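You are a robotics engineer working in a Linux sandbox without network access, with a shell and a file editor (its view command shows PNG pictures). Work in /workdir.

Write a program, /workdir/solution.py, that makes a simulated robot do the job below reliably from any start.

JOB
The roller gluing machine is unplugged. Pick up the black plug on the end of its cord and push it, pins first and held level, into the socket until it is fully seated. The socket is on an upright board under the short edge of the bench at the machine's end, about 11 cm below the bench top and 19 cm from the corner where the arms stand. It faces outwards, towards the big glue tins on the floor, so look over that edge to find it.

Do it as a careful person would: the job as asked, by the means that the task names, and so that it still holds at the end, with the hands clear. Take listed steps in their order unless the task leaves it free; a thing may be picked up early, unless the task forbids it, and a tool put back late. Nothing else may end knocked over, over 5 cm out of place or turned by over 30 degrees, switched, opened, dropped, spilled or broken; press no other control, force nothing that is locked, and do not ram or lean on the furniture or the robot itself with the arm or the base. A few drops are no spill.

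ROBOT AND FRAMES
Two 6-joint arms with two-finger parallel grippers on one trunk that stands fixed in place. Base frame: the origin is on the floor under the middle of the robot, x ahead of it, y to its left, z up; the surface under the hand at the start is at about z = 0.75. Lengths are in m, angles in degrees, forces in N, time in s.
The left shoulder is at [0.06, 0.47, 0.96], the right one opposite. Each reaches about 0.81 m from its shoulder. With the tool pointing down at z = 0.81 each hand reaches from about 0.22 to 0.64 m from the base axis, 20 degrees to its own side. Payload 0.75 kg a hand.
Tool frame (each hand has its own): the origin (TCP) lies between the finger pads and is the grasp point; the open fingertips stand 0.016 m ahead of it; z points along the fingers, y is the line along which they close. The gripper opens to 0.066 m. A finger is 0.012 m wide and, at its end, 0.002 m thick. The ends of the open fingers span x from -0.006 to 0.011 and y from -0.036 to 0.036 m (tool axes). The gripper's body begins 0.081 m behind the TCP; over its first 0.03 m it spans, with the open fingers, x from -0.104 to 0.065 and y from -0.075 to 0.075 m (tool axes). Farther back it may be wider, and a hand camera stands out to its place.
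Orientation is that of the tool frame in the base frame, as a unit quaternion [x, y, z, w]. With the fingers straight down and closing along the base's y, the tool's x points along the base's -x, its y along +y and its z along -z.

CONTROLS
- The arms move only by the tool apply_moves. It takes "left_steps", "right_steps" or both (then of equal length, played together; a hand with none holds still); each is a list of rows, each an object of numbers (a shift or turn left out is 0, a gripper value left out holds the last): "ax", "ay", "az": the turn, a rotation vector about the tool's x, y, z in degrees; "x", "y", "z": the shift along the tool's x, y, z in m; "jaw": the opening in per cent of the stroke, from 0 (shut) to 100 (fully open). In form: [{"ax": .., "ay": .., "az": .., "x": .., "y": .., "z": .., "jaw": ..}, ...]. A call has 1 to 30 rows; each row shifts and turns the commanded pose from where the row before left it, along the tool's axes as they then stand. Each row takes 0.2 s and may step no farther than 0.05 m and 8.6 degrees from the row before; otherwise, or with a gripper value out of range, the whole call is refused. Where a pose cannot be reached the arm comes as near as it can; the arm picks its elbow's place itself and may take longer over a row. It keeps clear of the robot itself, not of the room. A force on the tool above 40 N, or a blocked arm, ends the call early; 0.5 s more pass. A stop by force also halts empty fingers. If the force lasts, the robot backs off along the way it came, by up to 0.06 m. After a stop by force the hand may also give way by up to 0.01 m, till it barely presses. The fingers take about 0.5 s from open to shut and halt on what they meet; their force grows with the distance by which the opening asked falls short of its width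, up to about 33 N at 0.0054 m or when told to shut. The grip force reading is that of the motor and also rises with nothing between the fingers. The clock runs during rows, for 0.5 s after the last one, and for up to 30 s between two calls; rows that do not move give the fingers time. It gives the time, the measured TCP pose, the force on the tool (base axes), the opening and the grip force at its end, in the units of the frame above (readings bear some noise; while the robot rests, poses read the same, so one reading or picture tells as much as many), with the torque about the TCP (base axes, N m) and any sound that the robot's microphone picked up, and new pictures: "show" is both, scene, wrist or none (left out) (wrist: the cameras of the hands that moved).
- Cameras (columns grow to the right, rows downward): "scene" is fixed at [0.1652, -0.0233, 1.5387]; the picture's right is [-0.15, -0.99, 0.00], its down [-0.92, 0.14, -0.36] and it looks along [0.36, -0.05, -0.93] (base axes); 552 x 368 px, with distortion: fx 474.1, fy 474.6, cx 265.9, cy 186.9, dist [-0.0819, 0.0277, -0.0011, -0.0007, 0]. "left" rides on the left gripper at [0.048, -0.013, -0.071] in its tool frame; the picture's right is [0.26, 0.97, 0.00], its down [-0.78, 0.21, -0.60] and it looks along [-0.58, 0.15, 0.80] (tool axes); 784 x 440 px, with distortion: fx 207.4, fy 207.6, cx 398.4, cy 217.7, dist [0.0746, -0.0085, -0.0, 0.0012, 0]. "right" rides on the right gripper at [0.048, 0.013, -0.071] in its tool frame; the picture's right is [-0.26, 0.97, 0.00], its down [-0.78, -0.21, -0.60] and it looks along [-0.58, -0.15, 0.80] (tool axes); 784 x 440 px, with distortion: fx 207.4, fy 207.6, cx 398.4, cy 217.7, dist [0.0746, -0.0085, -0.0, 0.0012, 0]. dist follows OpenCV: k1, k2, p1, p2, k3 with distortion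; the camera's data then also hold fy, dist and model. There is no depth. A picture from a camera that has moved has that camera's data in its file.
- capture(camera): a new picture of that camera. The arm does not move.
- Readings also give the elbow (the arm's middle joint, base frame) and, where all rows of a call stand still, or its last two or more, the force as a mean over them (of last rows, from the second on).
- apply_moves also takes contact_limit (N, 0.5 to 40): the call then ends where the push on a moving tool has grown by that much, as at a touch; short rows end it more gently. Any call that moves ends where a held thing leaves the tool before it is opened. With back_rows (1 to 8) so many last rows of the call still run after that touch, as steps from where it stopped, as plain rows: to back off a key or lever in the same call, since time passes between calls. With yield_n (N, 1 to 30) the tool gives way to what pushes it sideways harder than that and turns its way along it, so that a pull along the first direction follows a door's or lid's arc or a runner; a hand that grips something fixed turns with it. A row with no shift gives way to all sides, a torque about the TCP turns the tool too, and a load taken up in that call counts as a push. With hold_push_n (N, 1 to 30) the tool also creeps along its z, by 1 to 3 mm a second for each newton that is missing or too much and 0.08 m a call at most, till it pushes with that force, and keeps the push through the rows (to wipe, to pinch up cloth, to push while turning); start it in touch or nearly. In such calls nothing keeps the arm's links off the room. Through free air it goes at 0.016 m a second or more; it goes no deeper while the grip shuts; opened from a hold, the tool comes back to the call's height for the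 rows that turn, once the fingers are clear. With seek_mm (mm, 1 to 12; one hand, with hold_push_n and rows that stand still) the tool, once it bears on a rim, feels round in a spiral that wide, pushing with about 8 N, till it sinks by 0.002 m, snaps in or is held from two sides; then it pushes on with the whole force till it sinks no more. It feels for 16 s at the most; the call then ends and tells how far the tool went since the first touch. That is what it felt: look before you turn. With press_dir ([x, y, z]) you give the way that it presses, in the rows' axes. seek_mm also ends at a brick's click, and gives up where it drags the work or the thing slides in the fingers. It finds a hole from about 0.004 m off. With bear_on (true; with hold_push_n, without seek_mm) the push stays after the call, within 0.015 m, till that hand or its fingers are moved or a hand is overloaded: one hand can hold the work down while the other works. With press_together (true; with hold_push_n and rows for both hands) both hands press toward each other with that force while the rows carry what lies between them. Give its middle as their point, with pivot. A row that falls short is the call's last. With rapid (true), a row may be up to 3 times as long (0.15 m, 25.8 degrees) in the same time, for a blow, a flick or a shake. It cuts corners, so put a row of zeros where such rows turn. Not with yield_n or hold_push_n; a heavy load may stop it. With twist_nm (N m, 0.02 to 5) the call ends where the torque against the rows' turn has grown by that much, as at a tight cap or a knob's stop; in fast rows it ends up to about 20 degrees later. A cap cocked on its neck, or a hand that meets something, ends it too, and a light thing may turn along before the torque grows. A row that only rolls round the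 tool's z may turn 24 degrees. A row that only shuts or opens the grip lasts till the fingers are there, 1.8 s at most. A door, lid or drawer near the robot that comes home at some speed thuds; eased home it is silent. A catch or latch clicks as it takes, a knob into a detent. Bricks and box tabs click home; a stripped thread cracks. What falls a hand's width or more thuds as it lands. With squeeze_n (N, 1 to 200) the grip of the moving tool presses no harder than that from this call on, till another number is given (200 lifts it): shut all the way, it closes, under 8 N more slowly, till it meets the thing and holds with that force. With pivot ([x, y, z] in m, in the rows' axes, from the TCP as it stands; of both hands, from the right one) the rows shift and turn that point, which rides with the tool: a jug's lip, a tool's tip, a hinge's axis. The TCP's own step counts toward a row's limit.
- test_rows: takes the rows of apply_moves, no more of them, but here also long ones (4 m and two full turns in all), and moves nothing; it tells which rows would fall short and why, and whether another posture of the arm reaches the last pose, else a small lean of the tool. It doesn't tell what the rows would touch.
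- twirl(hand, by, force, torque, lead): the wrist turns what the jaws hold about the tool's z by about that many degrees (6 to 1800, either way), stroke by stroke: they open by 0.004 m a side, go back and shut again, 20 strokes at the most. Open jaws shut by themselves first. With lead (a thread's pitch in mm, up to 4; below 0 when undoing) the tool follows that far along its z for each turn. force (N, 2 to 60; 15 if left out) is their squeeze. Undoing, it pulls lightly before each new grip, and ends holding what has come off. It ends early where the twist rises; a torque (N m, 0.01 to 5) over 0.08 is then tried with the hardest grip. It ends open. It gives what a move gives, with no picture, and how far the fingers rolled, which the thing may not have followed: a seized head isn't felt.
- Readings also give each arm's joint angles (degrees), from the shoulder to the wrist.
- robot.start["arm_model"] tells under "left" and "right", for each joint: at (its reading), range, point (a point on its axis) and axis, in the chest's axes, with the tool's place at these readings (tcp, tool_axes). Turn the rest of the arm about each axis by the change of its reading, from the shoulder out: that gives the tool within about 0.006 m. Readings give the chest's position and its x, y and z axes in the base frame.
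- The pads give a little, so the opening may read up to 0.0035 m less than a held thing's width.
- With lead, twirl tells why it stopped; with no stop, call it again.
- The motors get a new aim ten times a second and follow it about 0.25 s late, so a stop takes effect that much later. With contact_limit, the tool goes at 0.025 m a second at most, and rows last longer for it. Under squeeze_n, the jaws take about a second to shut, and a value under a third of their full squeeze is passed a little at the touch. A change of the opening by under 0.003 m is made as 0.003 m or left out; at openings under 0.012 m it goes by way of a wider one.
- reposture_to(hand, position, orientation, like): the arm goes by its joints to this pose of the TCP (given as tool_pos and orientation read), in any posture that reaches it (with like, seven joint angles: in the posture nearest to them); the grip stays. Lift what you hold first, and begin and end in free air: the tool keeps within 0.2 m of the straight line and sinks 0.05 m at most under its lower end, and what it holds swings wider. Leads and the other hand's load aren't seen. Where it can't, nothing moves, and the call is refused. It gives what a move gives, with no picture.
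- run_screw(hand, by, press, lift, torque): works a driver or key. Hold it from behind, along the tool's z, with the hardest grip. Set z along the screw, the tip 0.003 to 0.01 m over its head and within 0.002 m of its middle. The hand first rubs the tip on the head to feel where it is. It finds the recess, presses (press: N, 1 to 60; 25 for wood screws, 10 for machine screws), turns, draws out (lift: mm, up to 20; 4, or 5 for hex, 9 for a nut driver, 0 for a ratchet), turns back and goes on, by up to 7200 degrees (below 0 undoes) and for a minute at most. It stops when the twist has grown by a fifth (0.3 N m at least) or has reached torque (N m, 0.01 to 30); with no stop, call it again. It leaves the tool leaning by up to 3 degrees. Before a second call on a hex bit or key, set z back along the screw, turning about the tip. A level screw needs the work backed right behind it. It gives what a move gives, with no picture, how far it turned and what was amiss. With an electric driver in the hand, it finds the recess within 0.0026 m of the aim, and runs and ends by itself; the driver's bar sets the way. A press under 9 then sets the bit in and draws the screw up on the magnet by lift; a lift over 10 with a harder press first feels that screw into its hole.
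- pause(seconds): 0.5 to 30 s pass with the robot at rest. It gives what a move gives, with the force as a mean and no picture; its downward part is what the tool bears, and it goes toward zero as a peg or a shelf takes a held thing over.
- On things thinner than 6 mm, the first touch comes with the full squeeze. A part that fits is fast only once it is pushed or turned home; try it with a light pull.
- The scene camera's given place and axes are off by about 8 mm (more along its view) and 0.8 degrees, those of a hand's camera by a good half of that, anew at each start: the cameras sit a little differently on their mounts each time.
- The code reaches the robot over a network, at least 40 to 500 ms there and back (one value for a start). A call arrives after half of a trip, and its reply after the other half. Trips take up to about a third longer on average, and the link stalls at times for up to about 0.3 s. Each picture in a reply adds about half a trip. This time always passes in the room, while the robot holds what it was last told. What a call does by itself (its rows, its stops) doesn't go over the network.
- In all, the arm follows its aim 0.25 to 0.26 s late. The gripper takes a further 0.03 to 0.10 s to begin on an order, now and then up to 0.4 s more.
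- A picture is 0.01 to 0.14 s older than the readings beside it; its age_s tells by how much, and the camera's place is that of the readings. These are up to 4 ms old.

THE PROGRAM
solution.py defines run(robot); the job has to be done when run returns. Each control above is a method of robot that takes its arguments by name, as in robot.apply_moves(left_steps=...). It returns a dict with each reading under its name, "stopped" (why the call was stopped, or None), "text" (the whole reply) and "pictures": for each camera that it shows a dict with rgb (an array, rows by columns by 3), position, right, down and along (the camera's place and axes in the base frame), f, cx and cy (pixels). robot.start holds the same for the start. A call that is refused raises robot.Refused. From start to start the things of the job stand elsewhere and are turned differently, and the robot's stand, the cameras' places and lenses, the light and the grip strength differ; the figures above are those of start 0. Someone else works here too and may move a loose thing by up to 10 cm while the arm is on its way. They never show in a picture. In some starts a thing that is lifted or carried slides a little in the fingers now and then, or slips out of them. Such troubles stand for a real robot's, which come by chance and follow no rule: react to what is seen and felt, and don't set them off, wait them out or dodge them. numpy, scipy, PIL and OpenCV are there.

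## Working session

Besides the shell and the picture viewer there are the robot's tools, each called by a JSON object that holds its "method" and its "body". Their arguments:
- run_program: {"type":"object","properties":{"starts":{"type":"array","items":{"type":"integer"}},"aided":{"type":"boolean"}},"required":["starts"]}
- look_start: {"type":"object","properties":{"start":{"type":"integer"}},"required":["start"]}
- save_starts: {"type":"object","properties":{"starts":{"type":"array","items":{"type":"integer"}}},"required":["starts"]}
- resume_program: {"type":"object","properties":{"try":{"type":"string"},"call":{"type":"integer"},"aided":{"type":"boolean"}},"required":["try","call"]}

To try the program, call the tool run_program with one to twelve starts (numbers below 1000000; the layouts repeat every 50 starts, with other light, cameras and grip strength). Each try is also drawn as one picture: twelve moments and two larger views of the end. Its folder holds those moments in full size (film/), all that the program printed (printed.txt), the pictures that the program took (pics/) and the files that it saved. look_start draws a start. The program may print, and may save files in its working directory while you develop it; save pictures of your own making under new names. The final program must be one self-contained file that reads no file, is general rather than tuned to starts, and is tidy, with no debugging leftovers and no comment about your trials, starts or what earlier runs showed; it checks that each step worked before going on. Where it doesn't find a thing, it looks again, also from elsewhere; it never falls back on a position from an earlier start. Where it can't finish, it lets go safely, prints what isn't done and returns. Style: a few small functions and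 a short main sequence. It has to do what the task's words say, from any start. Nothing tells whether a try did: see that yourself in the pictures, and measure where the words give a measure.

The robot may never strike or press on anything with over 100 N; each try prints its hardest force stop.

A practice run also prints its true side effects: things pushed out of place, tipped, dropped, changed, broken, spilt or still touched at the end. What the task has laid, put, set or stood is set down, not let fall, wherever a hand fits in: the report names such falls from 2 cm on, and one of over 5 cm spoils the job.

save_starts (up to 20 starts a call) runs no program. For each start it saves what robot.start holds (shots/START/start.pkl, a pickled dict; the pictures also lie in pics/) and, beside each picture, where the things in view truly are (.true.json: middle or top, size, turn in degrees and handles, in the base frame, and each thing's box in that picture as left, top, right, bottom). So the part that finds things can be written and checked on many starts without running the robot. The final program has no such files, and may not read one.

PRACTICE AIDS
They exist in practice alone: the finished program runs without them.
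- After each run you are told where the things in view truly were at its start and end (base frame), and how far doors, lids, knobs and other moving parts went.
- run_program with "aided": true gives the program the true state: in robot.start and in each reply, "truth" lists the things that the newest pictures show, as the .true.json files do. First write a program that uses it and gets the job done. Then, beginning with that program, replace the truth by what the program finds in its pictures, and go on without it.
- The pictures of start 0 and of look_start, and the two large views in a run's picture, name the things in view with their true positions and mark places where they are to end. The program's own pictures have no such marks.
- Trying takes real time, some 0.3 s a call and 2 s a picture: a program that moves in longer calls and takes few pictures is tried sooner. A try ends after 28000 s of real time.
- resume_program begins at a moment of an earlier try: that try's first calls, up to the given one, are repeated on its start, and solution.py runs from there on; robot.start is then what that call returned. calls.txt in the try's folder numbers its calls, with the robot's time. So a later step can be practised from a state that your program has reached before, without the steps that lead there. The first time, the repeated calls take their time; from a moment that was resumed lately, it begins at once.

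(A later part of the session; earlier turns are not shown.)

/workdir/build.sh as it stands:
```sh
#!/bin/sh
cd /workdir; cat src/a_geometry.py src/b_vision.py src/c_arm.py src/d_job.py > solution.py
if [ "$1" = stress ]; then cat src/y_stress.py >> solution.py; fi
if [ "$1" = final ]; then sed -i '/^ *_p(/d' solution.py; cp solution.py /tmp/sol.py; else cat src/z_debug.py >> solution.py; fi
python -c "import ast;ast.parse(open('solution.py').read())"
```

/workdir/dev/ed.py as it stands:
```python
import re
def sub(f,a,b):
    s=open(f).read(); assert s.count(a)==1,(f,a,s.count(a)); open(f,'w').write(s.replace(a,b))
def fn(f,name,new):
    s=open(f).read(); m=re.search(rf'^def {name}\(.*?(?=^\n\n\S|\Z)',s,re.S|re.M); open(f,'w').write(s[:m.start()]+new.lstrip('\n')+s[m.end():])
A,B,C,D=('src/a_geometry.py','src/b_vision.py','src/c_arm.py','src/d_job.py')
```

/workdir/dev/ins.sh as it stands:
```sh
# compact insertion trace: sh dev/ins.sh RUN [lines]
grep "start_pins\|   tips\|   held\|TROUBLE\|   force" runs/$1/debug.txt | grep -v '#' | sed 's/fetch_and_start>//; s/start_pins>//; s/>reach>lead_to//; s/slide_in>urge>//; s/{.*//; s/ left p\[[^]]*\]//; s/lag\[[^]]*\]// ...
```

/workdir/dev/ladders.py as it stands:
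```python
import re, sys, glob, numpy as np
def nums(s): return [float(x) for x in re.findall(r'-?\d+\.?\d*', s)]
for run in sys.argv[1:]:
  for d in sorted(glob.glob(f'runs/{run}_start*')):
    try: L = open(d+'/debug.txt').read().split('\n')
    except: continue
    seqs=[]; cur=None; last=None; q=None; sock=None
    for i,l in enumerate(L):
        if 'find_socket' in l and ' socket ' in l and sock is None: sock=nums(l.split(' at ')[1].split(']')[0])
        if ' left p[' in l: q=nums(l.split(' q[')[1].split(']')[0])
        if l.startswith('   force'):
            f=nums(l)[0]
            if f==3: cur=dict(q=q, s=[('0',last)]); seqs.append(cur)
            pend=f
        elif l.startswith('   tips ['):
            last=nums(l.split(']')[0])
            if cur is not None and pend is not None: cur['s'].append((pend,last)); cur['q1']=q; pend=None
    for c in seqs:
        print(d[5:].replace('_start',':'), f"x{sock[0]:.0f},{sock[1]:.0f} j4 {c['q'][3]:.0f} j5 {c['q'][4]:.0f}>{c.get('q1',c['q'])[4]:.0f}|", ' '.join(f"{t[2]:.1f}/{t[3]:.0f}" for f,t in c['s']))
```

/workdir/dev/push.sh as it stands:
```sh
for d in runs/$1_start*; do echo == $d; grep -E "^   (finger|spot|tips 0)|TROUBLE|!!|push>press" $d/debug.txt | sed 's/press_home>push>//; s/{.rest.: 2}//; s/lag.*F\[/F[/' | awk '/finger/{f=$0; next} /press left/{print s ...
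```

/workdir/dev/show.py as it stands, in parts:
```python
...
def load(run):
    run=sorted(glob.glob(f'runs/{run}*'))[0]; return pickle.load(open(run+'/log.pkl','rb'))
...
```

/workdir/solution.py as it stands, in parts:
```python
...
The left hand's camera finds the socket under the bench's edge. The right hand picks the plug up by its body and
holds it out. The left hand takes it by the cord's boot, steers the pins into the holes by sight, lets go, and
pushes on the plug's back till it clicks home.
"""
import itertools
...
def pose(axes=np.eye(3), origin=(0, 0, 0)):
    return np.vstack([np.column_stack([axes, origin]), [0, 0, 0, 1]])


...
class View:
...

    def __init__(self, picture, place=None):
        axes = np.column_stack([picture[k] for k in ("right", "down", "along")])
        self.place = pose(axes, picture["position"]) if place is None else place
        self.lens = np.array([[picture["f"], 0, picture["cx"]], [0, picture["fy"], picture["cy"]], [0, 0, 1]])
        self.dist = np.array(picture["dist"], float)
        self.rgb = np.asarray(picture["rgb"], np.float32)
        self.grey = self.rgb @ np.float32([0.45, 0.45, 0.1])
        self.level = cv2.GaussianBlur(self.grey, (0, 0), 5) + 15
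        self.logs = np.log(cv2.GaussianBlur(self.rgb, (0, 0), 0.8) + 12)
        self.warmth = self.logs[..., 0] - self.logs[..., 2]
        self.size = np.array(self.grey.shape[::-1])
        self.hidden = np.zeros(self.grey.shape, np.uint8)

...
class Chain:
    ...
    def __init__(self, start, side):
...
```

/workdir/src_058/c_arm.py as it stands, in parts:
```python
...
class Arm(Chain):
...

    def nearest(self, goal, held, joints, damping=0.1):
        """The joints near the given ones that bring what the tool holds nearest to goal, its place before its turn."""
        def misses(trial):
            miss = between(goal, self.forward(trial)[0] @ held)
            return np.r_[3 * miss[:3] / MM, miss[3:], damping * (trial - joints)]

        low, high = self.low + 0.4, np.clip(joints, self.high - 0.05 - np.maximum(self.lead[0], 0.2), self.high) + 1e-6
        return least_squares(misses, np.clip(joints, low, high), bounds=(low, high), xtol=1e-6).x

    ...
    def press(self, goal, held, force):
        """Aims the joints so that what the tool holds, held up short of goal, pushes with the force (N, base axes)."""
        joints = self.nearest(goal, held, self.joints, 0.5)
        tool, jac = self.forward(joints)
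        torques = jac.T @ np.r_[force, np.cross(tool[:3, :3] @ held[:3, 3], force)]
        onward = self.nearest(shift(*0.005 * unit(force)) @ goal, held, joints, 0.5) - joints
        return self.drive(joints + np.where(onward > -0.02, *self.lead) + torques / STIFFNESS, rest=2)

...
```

View /workdir/runs/059_start314/film.png

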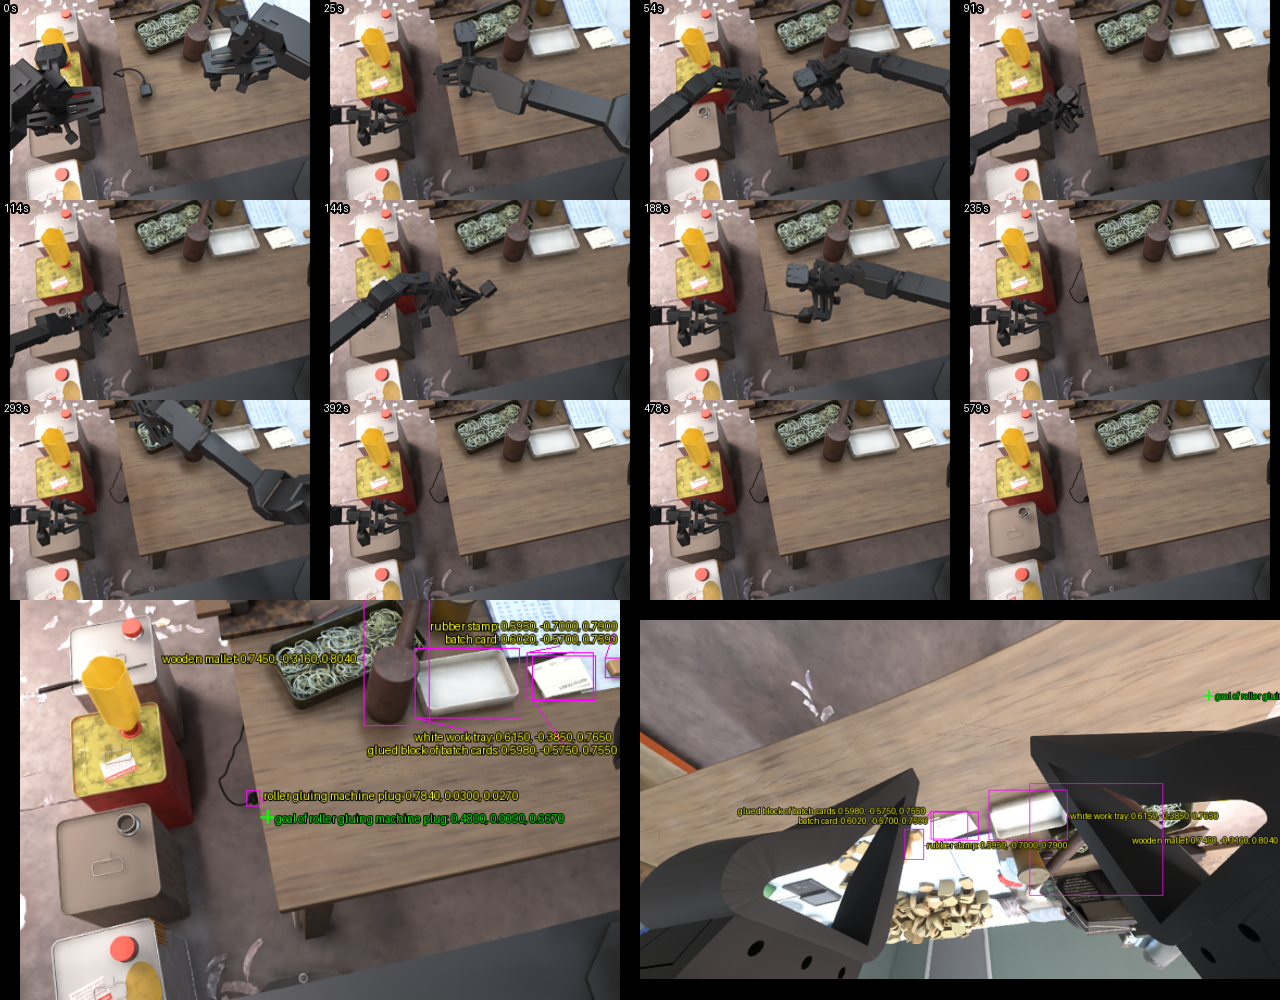

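```bash
cd /workdir && for r in 04[3-9] 050 05[3-8]; do grep -H "left the tool" runs/${r}_*/debug.txt; done | grep "left hand" | cut -c1-160; echo; for r in 043 048 049 050 053 054 055 056 057 058; do cat runs/${r}_*/debug.txt; done | grep TROUBLE | sort | uniq -c | sort -rn; ls -d runs/{043,048,049,050,053,054,055,056,057,058}_* | wc -l; sed -n '/c9[3-9] /,/c103 /p' runs/059_start314/debug.txt | sed 's/fetch_and_start>//' | cut -c1-200 | tail -16
```

```text
runs/049_start3/debug.txt:  !! 25 fetch_and_start>start_pins>reach>lead_to>drive stopped in row 4 (left hand): the held thing left the tool; the commanded pose 

     13 TROUBLE the plug is not where it was
     12 TROUBLE the plug left the right hand
      6 TROUBLE the plug is not where it should be
      5 TROUBLE the plug had to be stood up first
      3 TROUBLE the plug had to be put within better reach
      3 TROUBLE the plug cannot be held square to the socket
      2 TROUBLE the plug sits askew in the left hand
      2 TROUBLE the boot was not gripped
      1 TROUBLE the socket is not where it should be
      1 TROUBLE the plug was not carried
      1 TROUBLE the plug is out of reach
82
grip lean 15 side -70 flip 1 [ 43.2  34.8  98.2  28.4  34.1 -56.1] [ 36.6  56.7  53.7  35.8 106.2 -66. ] True
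  c94 fetch>pick_up>reach>lead_to right p[398.7 -75.7 885.8] q[ 43.6  22.8  98.8  27.6  33.7 -55.4] lag[-0.2  0.9 -1.   0.8 -0.1 -0.7] w66.0 F[-12.  -10.2   1.9] 
  c95 fetch>pick_up>hover>go>reach>lead_to right p[382.4 -93.3 831.8] q[ 43.2  28.8  97.6  24.6  39.9 -51.3] lag[-0.1  0.9 -0.7 -0.   0.6 -0. ] w66.0 F[-9.7 -8.9  2. ] {'stride': 0.02}
c96 t190 #54 fetch>pick_up>hover>look tips 0.92 at [374.3 -95.3 823.1] [ 78.4   4.  158.3] d [ 5.3  5.9  6.3  0.1  0.1 -0.3] (0.6s) 
c96 t190 #55 fetch>pick_up>plug_on_bench plug 0.73 at [388.8 -84.5 772.3] [167.4  -7.3  64.3] d [  3.4  -4.6  -4.4 -89.1   0.7 139.4] (5.6s) T[394. -90. 769.] y149.0 t63
c96 t190 #56 fetch>pick_up>plug_on_bench plug 0.73 at [388.8 -84.4 772.1] [167.3  -7.6  64.2] d [ 1.9  4.3 -5.6  0.1 -1.7 -0.8] (0.4s) T[394. -90. 769.] y149.0 t63
  c97 fetch>pick_up>hover>go>reach>lead_to right p[384.9 -97.7 796.5] q[ 42.   33.3  97.8  29.   37.5 -56.7] lag[-0.3  0.7  0.5  0.7 -0.5 -0.5] w66.0 F[3.6 3.7 6. ] {'stride': 0.02}
c98 t199 #57 fetch>pick_up>hover>look tips 0.93 at [378.4 -99.3 788.9] [ 78.3   5.6 157.9] d [ 5.2  5.8  6.   0.1  0.1 -0.2] (0.6s) 
c98 t199 #58 fetch>pick_up>follow plug 0.78 at [387.  -85.5 772.7] [165.9  -6.6  64.8] d [0.  1.4 1.8 1.6 0.8 0.3] (0.1s) T[394. -90. 769.] y149.0 t63
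  c99 fetch>pick_up>go>reach>lead_to right p[383.4 -98.3 777.5] q[ 42.5  35.4  98.5  29.5  34.5 -56.3] lag[ 0.2  0.6  0.6 -0.1 -0.6  0.3] w66.0 F[4.2 3.2 6. ] {'stride': 0.015}
  c100 fetch>pick_up>take>grip right p[382.5 -98.3 775.8] q[ 42.6  35.5  98.7  29.5  34.1 -56. ] lag[ 0.1  0.5  0.4 -0.1 -0.2  0.1] w23.0 F[2.5 2.4 4. ] {'jaw': 0, 'rest': 2}
  c101 fetch>pick_up>go>reach>lead_to right p[378.2 -99.4 806.9] q[ 42.7  31.5  98.3  26.7  39.2 -52.3] lag[ 0.  -1.9 -0.5 -0.4  0.   0.3] w23.0 F[ -2.8  -0.1 -10.2] {'stride': 0.015}
  !! 102 fetch>pick_up>carry_low>reach>lead_to>drive stopped in row 3 (right hand): the held thing left the tool; the commanded pose is now the measured one thud []
  c102 fetch>pick_up>carry_low>reach>lead_to right p[379.2 -83.8 843.3] q[ 40.5  35.7  83.3  29.1  61.9 -56.5] lag[0. 0. 0. 0. 0. 0.] w0.0 F[0.7 0.2 1.2] {'stride': 0.02}
TROUBLE the plug left the right hand
  c103 clear_hands>go>reach>lead_to left p[447.7 215.8 746.7] q[ 9.2 55.8 97.3 82.8 72.2 64.5] lag[-0.3 -1.4  0.4  0.   0.4 -0.3] w65.5 F[ 10.8  -2.9 -12.9] {'stride': 0.01}cat: 'runs/043_*/debug.txt': No such file or directory
```

```bash
cd /workdir && python - <<'E'
exec(open('dev/ed.py').read())
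sub(A,'''holds it out. The left hand takes it by the cord's boot, steers the pins into the holes by sight, lets go, and
pushes on the plug's back till it clicks home.
''','''holds it out. The left hand takes it by the cord's boot (straight from the bench if the boot points up within reach),
steers the pins into the holes by sight, lets go, and pushes on the plug's back till it clicks home.
''')
E
./build.sh final; wc -l solution.py; awk 'length>120{print FILENAME": "FNR": "length}' solution.py; grep -n "_p(\|_depth\|_grip(g\|pickle\|open(\|truth\|print" solution.py; python - <<'E'
import ast,re,collections
s=open('/workdir/solution.py').read(); t=ast.parse(s)
words=collections.Counter(re.findall(r'[A-Za-z_]\w*',s))
defs=set()
for n in ast.walk(t):
    if isinstance(n,(ast.FunctionDef,ast.ClassDef)): defs.add(n.name)
    if isinstance(n,ast.Name) and isinstance(n.ctx,ast.Store): defs.add(n.id)
    if isinstance(n,ast.Attribute) and isinstance(n.ctx,ast.Store): defs.add(n.attr)
print('used once:',[d for d in defs if words[d]<2])
for f in ast.walk(t):
    if isinstance(f,ast.FunctionDef):
        loads={n.id for n in ast.walk(f) if isinstance(n,ast.Name) and isinstance(n.ctx,ast.Load)}
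        st={n.id for n in ast.walk(f) if isinstance(n,ast.Name) and isinstance(n.ctx,ast.Store)}|{a.arg for a in f.args.args}
        u=[x for x in st-loads if x!='_']
        if u: print(f.name,u)
        if f.end_lineno-f.lineno>22: print('long',f.name,f.end_lineno-f.lineno)
E
grep -n "View(" solution.py; grep -n "sign 1\|(0)" solution.py
```

```text
958 solution.py
940:            print(f"Once more: {trouble}.")
955:        print("The plug is seated in the socket.")
957:        print(f"The plug is not seated: {trouble}.")
used once: []
long outline 23
long fit 24
473:        view = View(picture)
476:            tips = View({**picture, "rgb": self.brightest})
536:    scene = View(robot.capture(camera="scene")["pictures"]["scene"])
191:        """How strongly the picture brightens outwards (sign 1), darkens (-1) or does either (0) at uv[point, k]."""
264:    score = np.nan_to_num(round_about(21)[7:14].mean(0) - np.maximum(round_about(6)[20], round_about(2)[20]))
460:        self.grip(0)
895:    left.grip(0)
```

```bash
cd /workdir && python - <<'E'
exec(open('dev/ed.py').read())
sub(B,'"""How strongly the picture brightens outwards (sign 1), darkens (-1) or does either (0) at uv[point, k]."""','"""How strongly the picture brightens outwards (sign above 0) or darkens (below 0) at uv[point, k]."""')
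sub(B,"def __init__(self, picture, place=None):","def __init__(self, picture):")
sub(B,'pose(axes, picture["position"]) if place is None else place','pose(axes, picture["position"])')
E
./build.sh final; cp -r src src_060; cp solution.py solution_final_060.py.bak; md5sum solution.py; python -c "import solution; print('ok')"; rm -rf __pycache__; sed -n '770,830p' solution.py
```

```text
bd4b626fac6df4eb493d2f2765b95a51  solution.py
ok

# ---------------------------------------------------------------- plugging in

ENTRIES = np.array([(-0.2, 0), (-0.2, -0.6), (0.5, 0), (-0.9, 0), (-0.2, 0.8)]) * MM        # aims at the holes
CLOSE_FIT = (2, 2, 1.5, 1.5, 1, 1)        # pixels within which edges count, round by round, when the guess is good


def plug_in_fingers(view, left):
    """The plug held by its boot. Between flat pads it swings two ways but hardly slides, unless the picture says so."""
    guess, pads = left.tool @ left.held, GRIPPED @ aim((0, 1, 0), left.held[1, :3])
    shape = [(carry(inv(pads), part), weight) for part, weight in PLUG]
    score, at = view.fit(shape, guess @ pads, guess @ pads, (0.0002, 0.0005, 0.0005, 2, 0.5, 3), CLOSE_FIT)
    slid_score, slid = view.find(PLUG, guess, 0.004, (5, 5, 5))
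    score, plug = best([(score, at @ inv(pads)), (slid_score - 0.07, slid)])
    return plug if score > 0.55 else follow(view, PLUG, guess, 0.004, "plug")


def track(view, socket):
    """The socket with its holes hidden. Its rim alone tells its pose poorly, so it is held to the last sight."""
    score, at = view.fit(SOCKET, socket, socket, [0.001] * 3 + [0.3] * 3, CLOSE_FIT)
    return at if score > 0.6 else follow(view, SOCKET, socket, 0.004, "socket")


def sight(left, socket, spread=None):
    """Sees the held plug and the socket in one picture; gives the socket and the pin tips' shift and turn from it."""
    insist(left.holds(), "the plug left the left hand")
    view = left.look()
    plug = plug_in_fingers(view, left)
    left.held = inv(left.tool) @ plug
    view.hidden |= view.cover([carry(plug, part) for part in [BODY, BOOT] + PINS], 3)
    socket = follow(view, SOCKET, socket, spread, "socket") if spread else track(view, socket)
    return socket, between(socket, plug @ PIN_TIPS)


def least_yaw(left):
    """The plug may have rolled between the pads.
    Turned less than this about its cord, it would take the hand into the bench's edge."""
    along = left.held[2, :3]
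    return np.degrees(np.arctan2(along[0], -along[2])) - 45


def line_up(left, socket, miss, entry):
    """Steers the pin tips to the mouths of the holes, picture by picture; gives the last sight."""
    for _ in range(10):
        yaw = max(0, least_yaw(left))
        gap, lined_up = miss[2], np.hypot(*miss[:2] - entry) < 0.002 and np.linalg.norm(miss[3:] - (0, yaw, 0)) < 6
        if gap < (0.0008 if lined_up else -0.003):
            break
        goal = shift(*entry, -0.0015 if lined_up and gap < 0.003 else max(0.6 * gap - 0.001, 0.001)) @ turn(y=yaw)
        left.go(socket @ goal, left.held @ PIN_TIPS, damping=0.1 if gap > 0.008 else 0.5, stride=0.01)
        socket, miss = sight(left, socket)
    return socket, miss


def urge(left, socket, miss, entry, force):
    """Pushes the pins in, or draws them out, and gives a new sight. Once the holes' mouths guide them, the plug rolls
    between the pads, and the hand keeps the boot behind them. Past the mouths it pushes along the line down to them,
    the steeper the more the plug noses down."""
    past_mouths, pitch = miss[2] < -0.003, np.clip(miss[3], 0, 6)
    tips = shift(*miss[:2] if past_mouths else entry, miss[2])
    if miss[2] > -0.0012:
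```

{"method": "run_program", "body": {"starts": [303,308,309,320]}}

```text
start 303: the program ran to its end; ended at 199 s after 106 calls; force stops 0; side effects: none; picture: runs/060_start303/film.png
truly, at the start (base frame, m): roller gluing machine plug middle [0.443, -0.06, 0.766], turned -55.0 degrees; socket middle [0.48, -0.002, 0.64], turned -180.0 degrees; wooden mallet middle [0.745, -0.316, 0.804], turned 151.0 degrees; white work tray middle [0.615, -0.385, 0.765], turned 90.0 degrees; tangle of rubber bands middle [0.665, -0.12, 0.769], turned 105.0 degrees; tangle of rubber bands middle [0.687, -0.203, 0.769], turned 105.0 degrees
truly, at the end (base frame, m): roller gluing machine plug middle [0.48, 0.012, 0.64], turned -1.0 degrees; socket middle [0.48, -0.002, 0.64], turned -180.0 degrees; roller gluing machine cord middle [0.601, 0.007, 0.578]; tangle of rubber bands middle [0.665, -0.12, 0.769], turned 105.0 degrees; tangle of rubber bands middle [0.723, -0.105, 0.769], turned 105.0 degrees; white work tray middle [0.615, -0.385, 0.765], turned 90.0 degrees; batch card middle [0.602, -0.57, 0.759], turned 99.0 degrees; glued block of batch cards middle [0.598, -0.575, 0.755], turned 92.0 degrees; tangle of rubber bands middle [0.687, -0.203, 0.769], turned 105.0 degrees; wooden mallet middle [0.745, -0.316, 0.804], turned 151.0 degrees; rubber band tin middle [0.716, -0.194, 0.769], turned 105.0 degrees; rubber stamp middle [0.595, -0.7, 0.79], turned 90.0 degrees; tangle of rubber bands middle [0.745, -0.187, 0.769], turned 105.0 degrees
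The plug is seated in the socket.

start 308: the program ran to its end; ended at 132 s after 69 calls; force stops 0; side effects: none; picture: runs/060_start308/film.png
truly, at the start (base frame, m): roller gluing machine plug middle [0.396, -0.041, 0.766], turned -54.0 degrees; socket middle [0.48, -0.002, 0.64], turned -180.0 degrees; wooden mallet middle [0.744, -0.316, 0.804], turned 151.0 degrees; white work tray middle [0.615, -0.385, 0.765], turned 90.0 degrees; tangle of rubber bands middle [0.687, -0.204, 0.769], turned 105.0 degrees; tangle of rubber bands middle [0.709, -0.285, 0.769], turned 105.0 degrees; tangle of rubber bands middle [0.665, -0.12, 0.769], turned 105.0 degrees; rubber band tin middle [0.716, -0.195, 0.769], turned 105.0 degrees; tangle of rubber bands middle [0.745, -0.187, 0.769], turned 105.0 degrees; glue pot lid middle [0.77, -0.409, 0.834], turned 90.0 degrees; tangle of rubber bands middle [0.767, -0.269, 0.769], turned 105.0 degrees; tangle of rubber bands middle [0.723, -0.105, 0.769], turned 105.0 degrees; roller gluing machine cord middle [0.558, 0.003, 0.661]; batch card middle [0.602, -0.57, 0.759], turned 99.0 degrees; yellow glue pot middle [0.77, -0.409, 0.793], turned 90.0 degrees; glued block of batch cards middle [0.598, -0.575, 0.755], turned 92.0 degrees
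truly, at the end (base frame, m): roller gluing machine plug middle [0.48, 0.012, 0.64], turned 1.0 degrees; socket middle [0.48, -0.002, 0.64], turned -180.0 degrees; roller gluing machine cord middle [0.602, 0.001, 0.575]; tangle of rubber bands middle [0.665, -0.12, 0.769], turned 105.0 degrees; tangle of rubber bands middle [0.723, -0.105, 0.769], turned 105.0 degrees; white work tray middle [0.615, -0.385, 0.765], turned 90.0 degrees; batch card middle [0.602, -0.57, 0.759], turned 99.0 degrees; glued block of batch cards middle [0.598, -0.575, 0.755], turned 92.0 degrees; wooden mallet middle [0.744, -0.316, 0.804], turned 151.0 degrees; tangle of rubber bands middle [0.687, -0.204, 0.769], turned 105.0 degrees; rubber band tin middle [0.716, -0.195, 0.769], turned 105.0 degrees; rubber stamp middle [0.595, -0.7, 0.79], turned 90.0 degrees; tangle of rubber bands middle [0.745, -0.187, 0.769], turned 105.0 degrees
The plug is seated in the socket.

start 309: the program ran to its end; ended at 340 s after 189 calls; force stops 2, the hardest at 40 N; side effects: none; picture: runs/060_start309/film.png
truly, at the start (base frame, m): roller gluing machine plug middle [0.523, -0.136, 0.771], turned -85.0 degrees; socket middle [0.53, -0.052, 0.64], turned -180.0 degrees; wooden mallet middle [0.794, -0.366, 0.804], turned 151.0 degrees
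truly, at the end (base frame, m): roller gluing machine plug middle [0.53, -0.036, 0.64], turned 2.0 degrees; socket middle [0.53, -0.052, 0.64], turned -180.0 degrees; white work tray middle [0.665, -0.435, 0.765], turned 90.0 degrees; wooden mallet middle [0.794, -0.366, 0.804], turned 151.0 degrees; batch card middle [0.652, -0.62, 0.759], turned 99.0 degrees; glued block of batch cards middle [0.648, -0.625, 0.755], turned 92.0 degrees
The plug is not seated: the plug is in the socket but did not click home.

start 320: the program ran to its end; ended at 182 s after 110 calls; force stops 0; side effects: none; picture: runs/060_start320/film.png
truly, at the start (base frame, m): roller gluing machine plug middle [0.31, -0.077, 0.769], turned -84.0 degrees; socket middle [0.43, -0.002, 0.64], turned -180.0 degrees; wooden mallet middle [0.695, -0.316, 0.804], turned 151.0 degrees; tangle of rubber bands middle [0.615, -0.12, 0.769], turned 105.0 degrees; roller gluing machine cord middle [0.501, -0.002, 0.67]; white work tray middle [0.565, -0.385, 0.765], turned 90.0 degrees; tangle of rubber bands middle [0.637, -0.203, 0.769], turned 105.0 degrees; tangle of rubber bands middle [0.659, -0.284, 0.769], turned 105.0 degrees; rubber band tin middle [0.666, -0.194, 0.769], turned 105.0 degrees
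truly, at the end (base frame, m): roller gluing machine plug middle [0.43, 0.012, 0.64], turned 0.0 degrees; socket middle [0.43, -0.002, 0.64], turned -180.0 degrees; roller gluing machine cord middle [0.56, 0.012, 0.624]; tangle of rubber bands middle [0.615, -0.12, 0.769], turned 105.0 degrees; white work tray middle [0.565, -0.385, 0.765], turned 90.0 degrees; batch card middle [0.552, -0.57, 0.759], turned 99.0 degrees; glued block of batch cards middle [0.548, -0.575, 0.755], turned 92.0 degrees; tangle of rubber bands middle [0.673, -0.105, 0.769], turned 105.0 degrees; wooden mallet middle [0.695, -0.316, 0.804], turned 151.0 degrees; tangle of rubber bands middle [0.637, -0.203, 0.769], turned 105.0 degrees; rubber band tin middle [0.666, -0.194, 0.769], turned 105.0 degrees; yellow pull ring middle [0.672, -0.459, 0.752], turned 98.0 degrees; glue pot lid middle [0.72, -0.408, 0.834], turned 90.0 degrees; tangle of rubber bands middle [0.659, -0.284, 0.769], turned 105.0 degrees; tangle of rubber bands middle [0.695, -0.187, 0.769], turned 105.0 degrees; tally sheet middle [0.687, -0.557, 0.764], its own corners [[0.773, -0.627, 0.763], [0.782, -0.499, 0.764], [0.602, -0.487, 0.764], [0.593, -0.615, 0.763]], 100% lying open
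The plug is seated in the socket.
```

```bash
cd /workdir && ./build.sh
```

```text
(no output)
```

{"method": "run_program", "body": {"starts": [309,359], "aided": true}}

```text
start 309: the program ran to its end; ended at 282 s after 149 calls; force stops 0; side effects: none; picture: runs/061_start309/film.png
truly, at the start (base frame, m): roller gluing machine plug middle [0.523, -0.136, 0.771], turned -85.0 degrees; socket middle [0.53, -0.052, 0.64], turned -180.0 degrees; wooden mallet middle [0.794, -0.366, 0.804], turned 151.0 degrees
truly, at the end (base frame, m): roller gluing machine plug middle [0.53, -0.037, 0.64], turned 2.0 degrees; socket middle [0.53, -0.052, 0.64], turned -180.0 degrees; roller gluing machine cord middle [0.659, -0.026, 0.684]; tangle of rubber bands middle [0.715, -0.17, 0.769], turned 105.0 degrees; white work tray middle [0.665, -0.435, 0.765], turned 90.0 degrees; rubber band tin middle [0.766, -0.245, 0.769], turned 105.0 degrees; wooden mallet middle [0.794, -0.366, 0.804], turned 151.0 degrees; batch card middle [0.652, -0.62, 0.759], turned 99.0 degrees; glued block of batch cards middle [0.648, -0.625, 0.755], turned 92.0 degrees
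The plug is seated in the socket.

start 359: the program ran to its end; ended at 222 s after 129 calls; force stops 0; side effects: none; picture: runs/061_start359/film.png
truly, at the start (base frame, m): roller gluing machine plug middle [0.523, -0.136, 0.771], turned -85.0 degrees; socket middle [0.53, -0.052, 0.64], turned -180.0 degrees
truly, at the end (base frame, m): roller gluing machine plug middle [0.53, -0.037, 0.64], turned 2.0 degrees; socket middle [0.53, -0.052, 0.64], turned -180.0 degrees; roller gluing machine cord middle [0.671, -0.029, 0.657]; tangle of rubber bands middle [0.715, -0.17, 0.769], turned 105.0 degrees; tangle of rubber bands middle [0.773, -0.155, 0.769], turned 105.0 degrees; white work tray middle [0.665, -0.435, 0.765], turned 90.0 degrees; tangle of rubber bands middle [0.737, -0.254, 0.769], turned 105.0 degrees; rubber band tin middle [0.766, -0.245, 0.769], turned 105.0 degrees; wooden mallet middle [0.794, -0.366, 0.804], turned 151.0 degrees; batch card middle [0.652, -0.62, 0.759], turned 99.0 degrees; glued block of batch cards middle [0.648, -0.625, 0.755], turned 92.0 degrees; tangle of rubber bands middle [0.795, -0.237, 0.769], turned 105.0 degrees
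The plug is seated in the socket.
```

```bash
cd /workdir && for s in 309 359; do echo == $s; grep -E "^   (finger|spot|tips 0)|TROUBLE|!!|push>press" runs/061_start$s/debug.txt | sed 's/press_home>push>//; s/{.rest.: 2}//; s/ left p\[[^]]*\]//; s/  */ /g; s/ w0.0//' | awk '/finger/{f=$0; next} /press q/{print f, $0; next} {print}' | cut -c1-190; done; python dev/ladders.py 061; tail -70 runs/060_start309/calls.txt | cut -c1-150 | head -30; python - <<'E'
import pickle,glob
s=pickle.load(open(glob.glob('/workdir/shots/*/start.pkl')[0],'rb')); print(s['arm_model']['left']['range'])
E
```

```text
== 309
 tips 0.74 [-1.2 0.9 -8. -0.6 0.4 1.5] T-8/92
 tips 0.76 [-1. 0.3 -7.9 -1.6 0.2 1.2] T-8/92
 spot [-6. -8.2]
 finger 6 [ 0.4 -0. 38.7 3. -0.7 2.2]  c85 press q[ 45.6 68.7 66.5 54.8 3.8 -91.1] lag[ 0.7 0.4 -0.5 1.2 -0.3 -1.4] F[-4. 5.6 11.2] 
 finger 12 [-2. -0.1 35.9 3. -0.6 2.2]  c86 press q[ 45.8 69.2 66. 51.6 3.6 -87.6] lag[ 1.7 0.1 -0.8 3.5 -0.1 -3.9] F[-6. 10.7 15.6] 
 finger 17 [-2.6 2.6 34.8 3.1 -0.9 2.2]  c87 press q[ 46.4 69.5 65.5 46.7 3.2 -82.8] lag[ 2. -0.2 -0.7 5.1 0.2 -5.2] F[-4.8 11.9 15.3] 
 finger 22 [-4.3 2.7 30.1 3.2 -0.6 1.8]  c88 press q[ 46.5 69.6 65.4 46.6 3. -82.3] lag[ 3.2 -0. -0.6 0.5 -0.3 -0.6] F[-4.5 14.5 16.7] 
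 finger 27 [-4.2 2.9 29.5 3.1 -0.9 1.8]  c89 press q[ 46.6 69.8 65.2 44.4 2.7 -79.6] lag[ 3.8 -0.3 -0.8 2.5 0.2 -2.9] F[-5.3 16.8 19.8] 
 finger 32 [-4.2 3.6 28.4 2.9 -1.3 1.8]  c90 press q[ 46.6 69.8 65.1 43.2 2.8 -78.7] lag[ 4.7 -0.3 -1.2 1.3 0.1 -1.3] F[-3.1 18.2 20.3] 
 finger 38 [-4.2 3.7 28.4 3.1 -1.1 1.7]  c91 press q[ 46.8 70. 64.8 37.9 2.9 -73.4] lag[ 5.5 -0.6 -1.1 5.5 -0.1 -5.7] F[-1. 19.8 17.4] 
 tips 0.8 [ -0.3 -0. -14.8 -0.5 0.1 1. ] T-14/90
 tips 0.74 [ -0.2 -0.4 -14.6 -0.9 0.1 0.3] T-14/90
 spot [-6.6 -9. ]
 finger 6 [-0.2 0.1 30. 3.1 -1. 1.3]  c101 press q[ 46.8 69.8 65.7 47.5 2.6 -83.2] lag[ 0.7 0.2 0.3 1.5 -0.3 -1.6] F[-3.8 3.9 9.3] 
 finger 12 [-3.4 4.6 30. 3.3 -1.1 1.7]  c102 press q[ 48.3 70. 65.5 43.5 2.4 -79.1] lag[-0. -0.1 0.2 4.2 -0.1 -4.4] F[-4.4 4. 10.3] 
 tips 0.76 [ -0.6 -0.1 -14.5 -1.1 0.5 1.2] T-14/90
 tips 0.73 [ -0.2 -0.4 -14.8 -1.2 0.1 0.4] T-14/90
 spot [-6.6 -9. ]
 finger 6 [ 1.1 0.6 31.8 2.9 -1.5 1.3]  c111 press q[ 46.7 69.5 65.8 45. 2.6 -81.3] lag[ 0.6 0.4 0.5 3.6 -0.4 -3.6] F[1.3 2.6 4.6] 
 finger 12 [-2.5 2.4 29.9 3.3 -1. 1.4]  c112 press q[ 48.2 70. 65.8 49.6 2.3 -85.7] lag[ 0.1 -0. -0.1 -4.3 -0.3 4.2] F[-3.4 3.8 10.5] 
 tips 0.76 [ -0.4 -0. -14.7 -0.9 0.4 1.1] T-14/90
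 tips 0.73 [ -0. -0.4 -15. -0.7 -0.2 0.4] T-14/90
 spot [-5.9 -8.1]
 finger 6 [ 0.8 0.3 31.1 3.5 -1.7 1.1]  c122 press q[ 46.7 69.6 65.5 41.8 2.2 -77.9] lag[ 0.8 0.3 0.6 2. -0.3 -2. ] F[2.1 2.8 3.7] 
 finger 12 [-0.7 0.3 29.3 3.5 -1.6 1.1]  c123 press q[ 47.1 69.9 65.6 42.6 1.6 -78.2] lag[ 1.6 0.1 0. -0.5 -0. 0.1] F[4. 5.9 4.3] 
 finger 17 [-3. 2.1 27.4 3.4 -1.8 1. ]  c124 press q[ 47.1 70. 65.5 38. 1.7 -73.7] lag[ 2.5 -0. -0.5 4.7 -0.1 -4.8] F[-4.8 10.4 13.5] 
 finger 22 [-3.1 3.2 27.8 3.6 -1.8 1.1]  c125 press q[ 47.3 70. 65.6 41.1 1.4 -76.8] lag[ 3. -0.1 -0.7 -2.9 0. 2.8] F[-4.4 13.5 15.9] 
 finger 27 [-4.3 3.3 26.5 3.5 -1.7 0.9]  c126 press q[ 47.2 70.1 65.4 38.8 1.5 -74.4] lag[ 3.9 -0.1 -1. 2.5 0.2 -2.6] F[-10.1 18.1 22.3] 
 finger 32 [-3.4 3.5 27. 3.5 -1.8 1. ]  c127 press q[ 47.2 70.2 65.4 38.6 1.4 -74.2] lag[ 4.6 -0.3 -1.1 0.4 0.1 -0.5] F[-5.3 16.7 20.8] 
 finger 38 [-4. 4. 26.5 3.5 -1.8 1. ]  c128 press q[ 47.2 70.3 65.2 36.4 1.5 -72. ] lag[ 5.5 -0.5 -1.3 2.4 0. -2.5] F[-6.6 20.9 22.4] 
 tips 0.78 [ -0.1 -0. -15.3 -0.6 -0. 1. ] T-15/91
 tips 0.76 [ 0.1 -0.4 -15.3 -0.9 -0.1 0.4] T-15/91
 spot [-6.4 -8.9]
 finger 6 [-0.4 1.3 31.2 3. -1.9 0.6]  c138 press q[ 47.4 69.7 66. 19.3 0.9 -54.9] lag[ 0.2 0.3 0.5 19. -0.1 -19.3] F[-1.3 1.4 5.1] 
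 finger 12 [-4.8 1.9 26.4 3.2 -1.5 0.6]  c139 press q[ 47.4 69.9 66.1 31.4 -0.1 -66.5] lag[ 1.7 0.1 -1. -12.1 -0.4 11.7] F[-10.8 10. 16.5] 
 finger 17 [-2.7 1.9 26.8 2.7 -2.1 0.1]  c140 press q[ 47.3 70. 65.9 31.4 0. -66.7] lag[ 2.3 -0. -1.3 -0.1 -0. -0.1] F[-14. 12.5 18. ] 
 finger 22 [-2.3 2.7 27.4 2.8 -1.9 0.1]  c141 press q[ 47.3 70.1 65.8 31.6 0.1 -66.9] lag[ 3. -0.1 -1.4 -0.2 -0. 0. ] F[-14.4 15.5 20.8] 
 finger 27 [-2.1 2.7 27.1 2.8 -2. 0.2]  c142 press q[ 47.3 70.3 65.2 29.5 0.5 -65. ] lag[ 3.7 -0.4 -1.1 2.1 -0.4 -2.1] F[-15. 17.4 21. ] 
 finger 32 [-1.6 2.9 25.4 2.8 -1.7 0.2]  c143 press q[ 47.3 70.5 64.8 24.5 0.6 -60. ] lag[ 4.5 -0.6 -1.2 5.1 -0.4 -5. ] F[-10.9 17.5 19.8] 
 finger 38 [-0.8 2.9 24.6 2.7 -1.7 0.1]  c144 press q[ 47.3 70.6 64.7 29. 0.3 -64.3] lag[ 5.4 -0.7 -1.4 -4.4 -0.6 4.3] F[-3.4 17.4 16.9] 
 !! 145 relax>drive None snap []
 tips 0.79 [ -0.2 -0.1 -18.2 -0.5 0.1 0.9] T-18/90
== 359
 tips 0.72 [-0.9 0.9 -8.4 -0.2 0. 0.3] T-7/93
 tips 0.75 [-0.5 -0.2 -7.9 -1.5 0.3 1.2] T-7/93
 spot [-7. -9.]
 finger 6 [-0.2 0.1 39. 5. -2.4 1.9]  c92 press q[ 46.2 68.7 66.5 34.2 3.8 -70.9] lag[ 0.4 0.5 -0. 4.5 -0.6 -4.4] F[-7. 4.6 11.2] 
 finger 12 [-4.7 0.4 33.3 5.2 -1.7 1.8]  c93 press q[ 46.6 69.4 66. 31.4 3.6 -67.9] lag[ 1.3 0.2 -0.3 3.5 -0.8 -3.2] F[-8.8 9.1 13.7] 
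 tips 0.72 [-0.5 0.6 -9.7 -0.2 -0.6 1.4] T-7/92
 tips 0.66 [-0.6 0.3 -9.4 -0.6 -1. 1.1] T-7/92
 spot [-7. -9.]
 finger 6 [ 1.3 0.4 36.6 4.4 -2.7 1. ]  c102 press q[ 46.6 69.1 67.1 40.3 0.2 -76. ] lag[ 0.9 0.4 -0. -14.3 -0.2 14. ] F[-1.3 3.3 6.2] 
 finger 12 [ 0.2 -0.1 34.7 4. -3. 0.2]  c103 press q[ 46.9 69.5 66.6 21.2 1.2 -57.1] lag[ 1.5 0. -0.3 19.1 -0.3 -19.3] F[-12.7 9. 13.5] 
 finger 17 [-3.4 3.6 32.4 4.5 -2.3 0.9]  c104 press q[ 46.9 70.1 66.5 32.6 0.3 -68.1] lag[ 2.6 -0.4 -0.5 -11.2 -1. 11.1] F[-10.9 12.6 15.3] 
 finger 22 [-2.8 6.7 32.9 4.2 -2.7 0.5]  c105 press q[ 46.9 70.1 66.4 18. 0.5 -53.9] lag[ 3.2 -0.6 -0.8 14.6 -0.3 -14.5] F[-12.9 14.7 14.8] 
 finger 27 [-3.4 7.5 33.2 4.5 -2.5 0.6]  c106 press q[ 47. 70.1 66.5 25.8 0. -61.2] lag[ 4. -0.8 -0.6 -7.8 -1. 7.4] F[-5.6 16.1 11.7] 
 finger 32 [-2.6 6. 32.1 4.1 -2.8 0.4]  c107 press q[ 47.3 70.2 65.8 21.3 0.7 -57. ] lag[ 4.4 -0.8 -0.5 4.4 -0.9 -4.4] F[-10.6 17.3 15.4] 
 finger 38 [-3.9 4.6 27.5 4.1 -2.2 0.4]  c108 press q[ 47.3 70.6 65.1 27.4 0.3 -62.7] lag[ 5.6 -0.9 -1.1 -5.9 -1.2 5.7] F[-10.7 21. 19.6] 
 tips 0.8 [ -0. -0.1 -17.1 -0.3 -0.1 0.6] T-16/90
 tips 0.73 [ 0.3 -0.3 -17.4 -0.7 -0.1 0.2] T-16/90
 spot [-6.9 -9. ]
 finger 6 [-0.2 -2.3 29.1 3.1 -2.2 0.3]  c119 press q[ 47.4 69.6 66. 14.5 0.3 -50. ] lag[ 0.6 0.3 0. 7.1 -0.8 -7.3] F[-7.8 5.4 9.6] 
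 finger 12 [-3.5 -1.2 25.8 3. -2. -0. ]  c120 press q[ 47.4 70. 65.7 14.6 0.4 -50.1] lag[ 1.6 -0. -0.2 -0.1 -0.7 0.1] F[-13.5 11.3 13.4] 
 finger 17 [-4.2 1.3 25.5 3.1 -1.9 0.1]  c121 press q[ 47.4 70.1 65.6 2.4 0.3 -37.7] lag[ 2.3 -0.1 -0.7 12.3 -0.8 -12.4] F[-16.4 16.1 15.3] 
 finger 22 [-3.8 1.5 25.3 3. -2.1 0. ]  c122 press q[ 47.4 70.4 65.3 18.7 0. -54. ] lag[ 3. -0.5 -0.5 -16.4 -1.3 16.3] F[-16.8 19.9 18.7] 
 finger 27 [-2.7 2.7 24.8 2.8 -2.2 -0.1]  c123 press q[ 47.4 70.6 64.9 23.9 0.4 -59. ] lag[ 3.7 -0.6 -0.6 -5.2 -0.8 4.9] F[-20.9 21.6 19. ] 
 !! 124 press>drive None snap []
 finger 32 [-2.5 2.9 24.3 2.7 -2.2 0.1]  c124 press q[ 47.4 70.7 64.5 19.5 0.7 -55. ] lag[ 4.4 -0.7 -0.6 4.3 -1.3 -4.1] F[-19.4 22.1 17.5] 
 tips 0.77 [ -0. -0.1 -18.4 -0.7 -0. 0.6] T-18/90
061:309 x502,-56 j4 74 j5 13>11| -1.4/-1 -3.7/-0 -5.1/-1 -6.9/-0 -7.0/-1 -7.5/-0 -7.5/-0 -7.6/-0 -7.8/-0
061:359 x501,-58 j4 76 j5 2>2| -1.1/1 -2.3/1 -3.8/0 -4.2/-0 -4.8/-1 -5.4/-1 -5.9/-2 -6.5/-2 -6.8/-1
120 231.1 s apply_moves
121 233.0 s apply_moves
122 234.0 s apply_moves
123 236.5 s apply_moves
124 237.6 s apply_moves
125 240.0 s apply_moves
126 241.5 s apply_moves
127 243.1 s apply_moves
128 244.6 s apply_moves
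129 246.1 s apply_moves
130 247.6 s apply_moves
131 249.1 s apply_moves
132 250.6 s apply_moves
133 252.0 s apply_moves
134 253.2 s apply_moves
135 254.9 s apply_moves
136 256.7 s apply_moves
137 257.7 s apply_moves
138 260.0 s apply_moves
139 261.1 s apply_moves
140 263.5 s apply_moves
141 265.0 s apply_moves
142 266.0 s apply_moves
143 267.1 s apply_moves
144 268.1 s apply_moves
145 269.2 s apply_moves
146 270.6 s apply_moves
147 272.1 s apply_moves
148 273.5 s apply_moves
149 275.2 s apply_moves
[[-175.0, 175.0], [-104.0, 70.0], [0.0, 0.0], [2.0, 178.0], [-175.0, 175.0], [-105.0, 126.0], [-175.0, 175.0]]
```

```bash
cd /workdir && python - <<'E'
exec(open('dev/ed.py').read())
sub(C,"def nearest(self, goal, held, joints, damping=0.1):","def nearest(self, goal, held, joints, damping=0.1, slack=1e-6):")
sub(C,"""        low, high = self.low + 0.4, np.clip(joints, self.high - 0.05 - np.maximum(self.lead[0], 0.2), self.high) + 1e-6
""","""        low, high = self.low + 0.4, np.clip(joints, self.high - 0.05 - np.maximum(self.lead[0], 0.2), self.high) + slack
""")
sub(C,'''        """Aims the joints so that what the tool holds, held up short of goal, pushes with the force (N, base axes)."""
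        joints = self.nearest(goal, held, self.joints, 0.5)
''','''        """Aims the joints so that what the tool holds, held up short of goal, pushes with the force (N, base axes).
        A joint at the end of its range is given slack here, lest the others' aims bend the push aside."""
        joints = self.nearest(goal, held, self.joints, 0.5, slack=2)
''')
sub(C,"@ goal, held, joints, 0.5) - joints","@ goal, held, joints, 0.5, slack=2) - joints")
E
./build.sh
```

```text
(no output)
```

{"method": "run_program", "body": {"starts": [309,359,409,379], "aided": true}}

```text
start 309: the program ran to its end; ended at 186 s after 89 calls; force stops 0; side effects: none; picture: runs/062_start309/film.png
truly, at the start (base frame, m): roller gluing machine plug middle [0.523, -0.136, 0.771], turned -85.0 degrees; socket middle [0.53, -0.052, 0.64], turned -180.0 degrees; wooden mallet middle [0.794, -0.366, 0.804], turned 151.0 degrees
truly, at the end (base frame, m): roller gluing machine plug middle [0.53, -0.038, 0.64], turned 1.0 degrees; socket middle [0.53, -0.052, 0.64], turned -180.0 degrees; roller gluing machine cord middle [0.661, -0.026, 0.684]; tangle of rubber bands middle [0.715, -0.17, 0.769], turned 105.0 degrees; white work tray middle [0.665, -0.435, 0.765], turned 90.0 degrees; rubber band tin middle [0.766, -0.245, 0.769], turned 105.0 degrees; wooden mallet middle [0.794, -0.366, 0.804], turned 151.0 degrees; batch card middle [0.652, -0.62, 0.759], turned 99.0 degrees; glued block of batch cards middle [0.648, -0.625, 0.755], turned 92.0 degrees
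The plug is seated in the socket.

start 359: the program ran to its end; ended at 298 s after 181 calls; force stops 8, the hardest at 40 N; side effects: none; picture: runs/062_start359/film.png
truly, at the start (base frame, m): roller gluing machine plug middle [0.523, -0.136, 0.771], turned -85.0 degrees; socket middle [0.53, -0.052, 0.64], turned -180.0 degrees
truly, at the end (base frame, m): roller gluing machine plug middle [0.53, -0.037, 0.64], turned 2.0 degrees; socket middle [0.53, -0.052, 0.64], turned -180.0 degrees; roller gluing machine cord middle [0.665, -0.027, 0.669]; tangle of rubber bands middle [0.715, -0.17, 0.769], turned 105.0 degrees; tangle of rubber bands middle [0.773, -0.155, 0.769], turned 105.0 degrees; white work tray middle [0.665, -0.435, 0.765], turned 90.0 degrees; tangle of rubber bands middle [0.737, -0.254, 0.769], turned 105.0 degrees; wooden mallet middle [0.794, -0.366, 0.804], turned 151.0 degrees; rubber band tin middle [0.766, -0.245, 0.769], turned 105.0 degrees; batch card middle [0.652, -0.62, 0.759], turned 99.0 degrees; glued block of batch cards middle [0.648, -0.625, 0.755], turned 92.0 degrees
The plug is seated in the socket.

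start 409: the program ran to its end; ended at 542 s after 313 calls; force stops 8, the hardest at 40 N; side effects: none; picture: runs/062_start409/film.png
truly, at the start (base frame, m): roller gluing machine plug middle [0.523, -0.136, 0.771], turned -85.0 degrees; socket middle [0.53, -0.052, 0.64], turned -180.0 degrees; wooden mallet middle [0.794, -0.366, 0.804], turned 151.0 degrees; tangle of rubber bands middle [0.715, -0.17, 0.769], turned 105.0 degrees; tangle of rubber bands middle [0.737, -0.254, 0.769], turned 105.0 degrees
truly, at the end (base frame, m): roller gluing machine plug middle [0.53, -0.034, 0.64], turned 2.0 degrees; socket middle [0.53, -0.052, 0.64], turned -180.0 degrees; white work tray middle [0.665, -0.435, 0.765], turned 90.0 degrees; wooden mallet middle [0.794, -0.366, 0.804], turned 151.0 degrees; batch card middle [0.652, -0.62, 0.759], turned 99.0 degrees; glued block of batch cards middle [0.648, -0.625, 0.755], turned 92.0 degrees
Once more: the plug cannot be held square to the socket.
The plug is not seated: the plug is in the socket but did not click home.

start 379: the program ran to its end; ended at 190 s after 86 calls; force stops 0; side effects: none; picture: runs/062_start379/film.png
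truly, at the start (base frame, m): roller gluing machine plug middle [0.557, -0.243, 0.771], turned 115.0 degrees; socket middle [0.53, -0.052, 0.64], turned -180.0 degrees; wooden mallet middle [0.794, -0.366, 0.804], turned 151.0 degrees; white work tray middle [0.665, -0.435, 0.765], turned 90.0 degrees
truly, at the end (base frame, m): roller gluing machine plug middle [0.53, -0.038, 0.64], turned 0.0 degrees; socket middle [0.53, -0.052, 0.64], turned -180.0 degrees; tangle of rubber bands middle [0.715, -0.17, 0.769], turned 105.0 degrees; roller gluing machine cord middle [0.752, -0.039, 0.578]; tangle of rubber bands middle [0.773, -0.155, 0.769], turned 105.0 degrees; tangle of rubber bands middle [0.737, -0.254, 0.769], turned 105.0 degrees; white work tray middle [0.665, -0.435, 0.765], turned 90.0 degrees; rubber band tin middle [0.766, -0.245, 0.769], turned 105.0 degrees; tangle of rubber bands middle [0.795, -0.237, 0.769], turned 105.0 degrees; wooden mallet middle [0.794, -0.366, 0.804], turned 151.0 degrees; batch card middle [0.652, -0.62, 0.759], turned 99.0 degrees; glued block of batch cards middle [0.648, -0.625, 0.755], turned 92.0 degrees
The plug is seated in the socket.
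```

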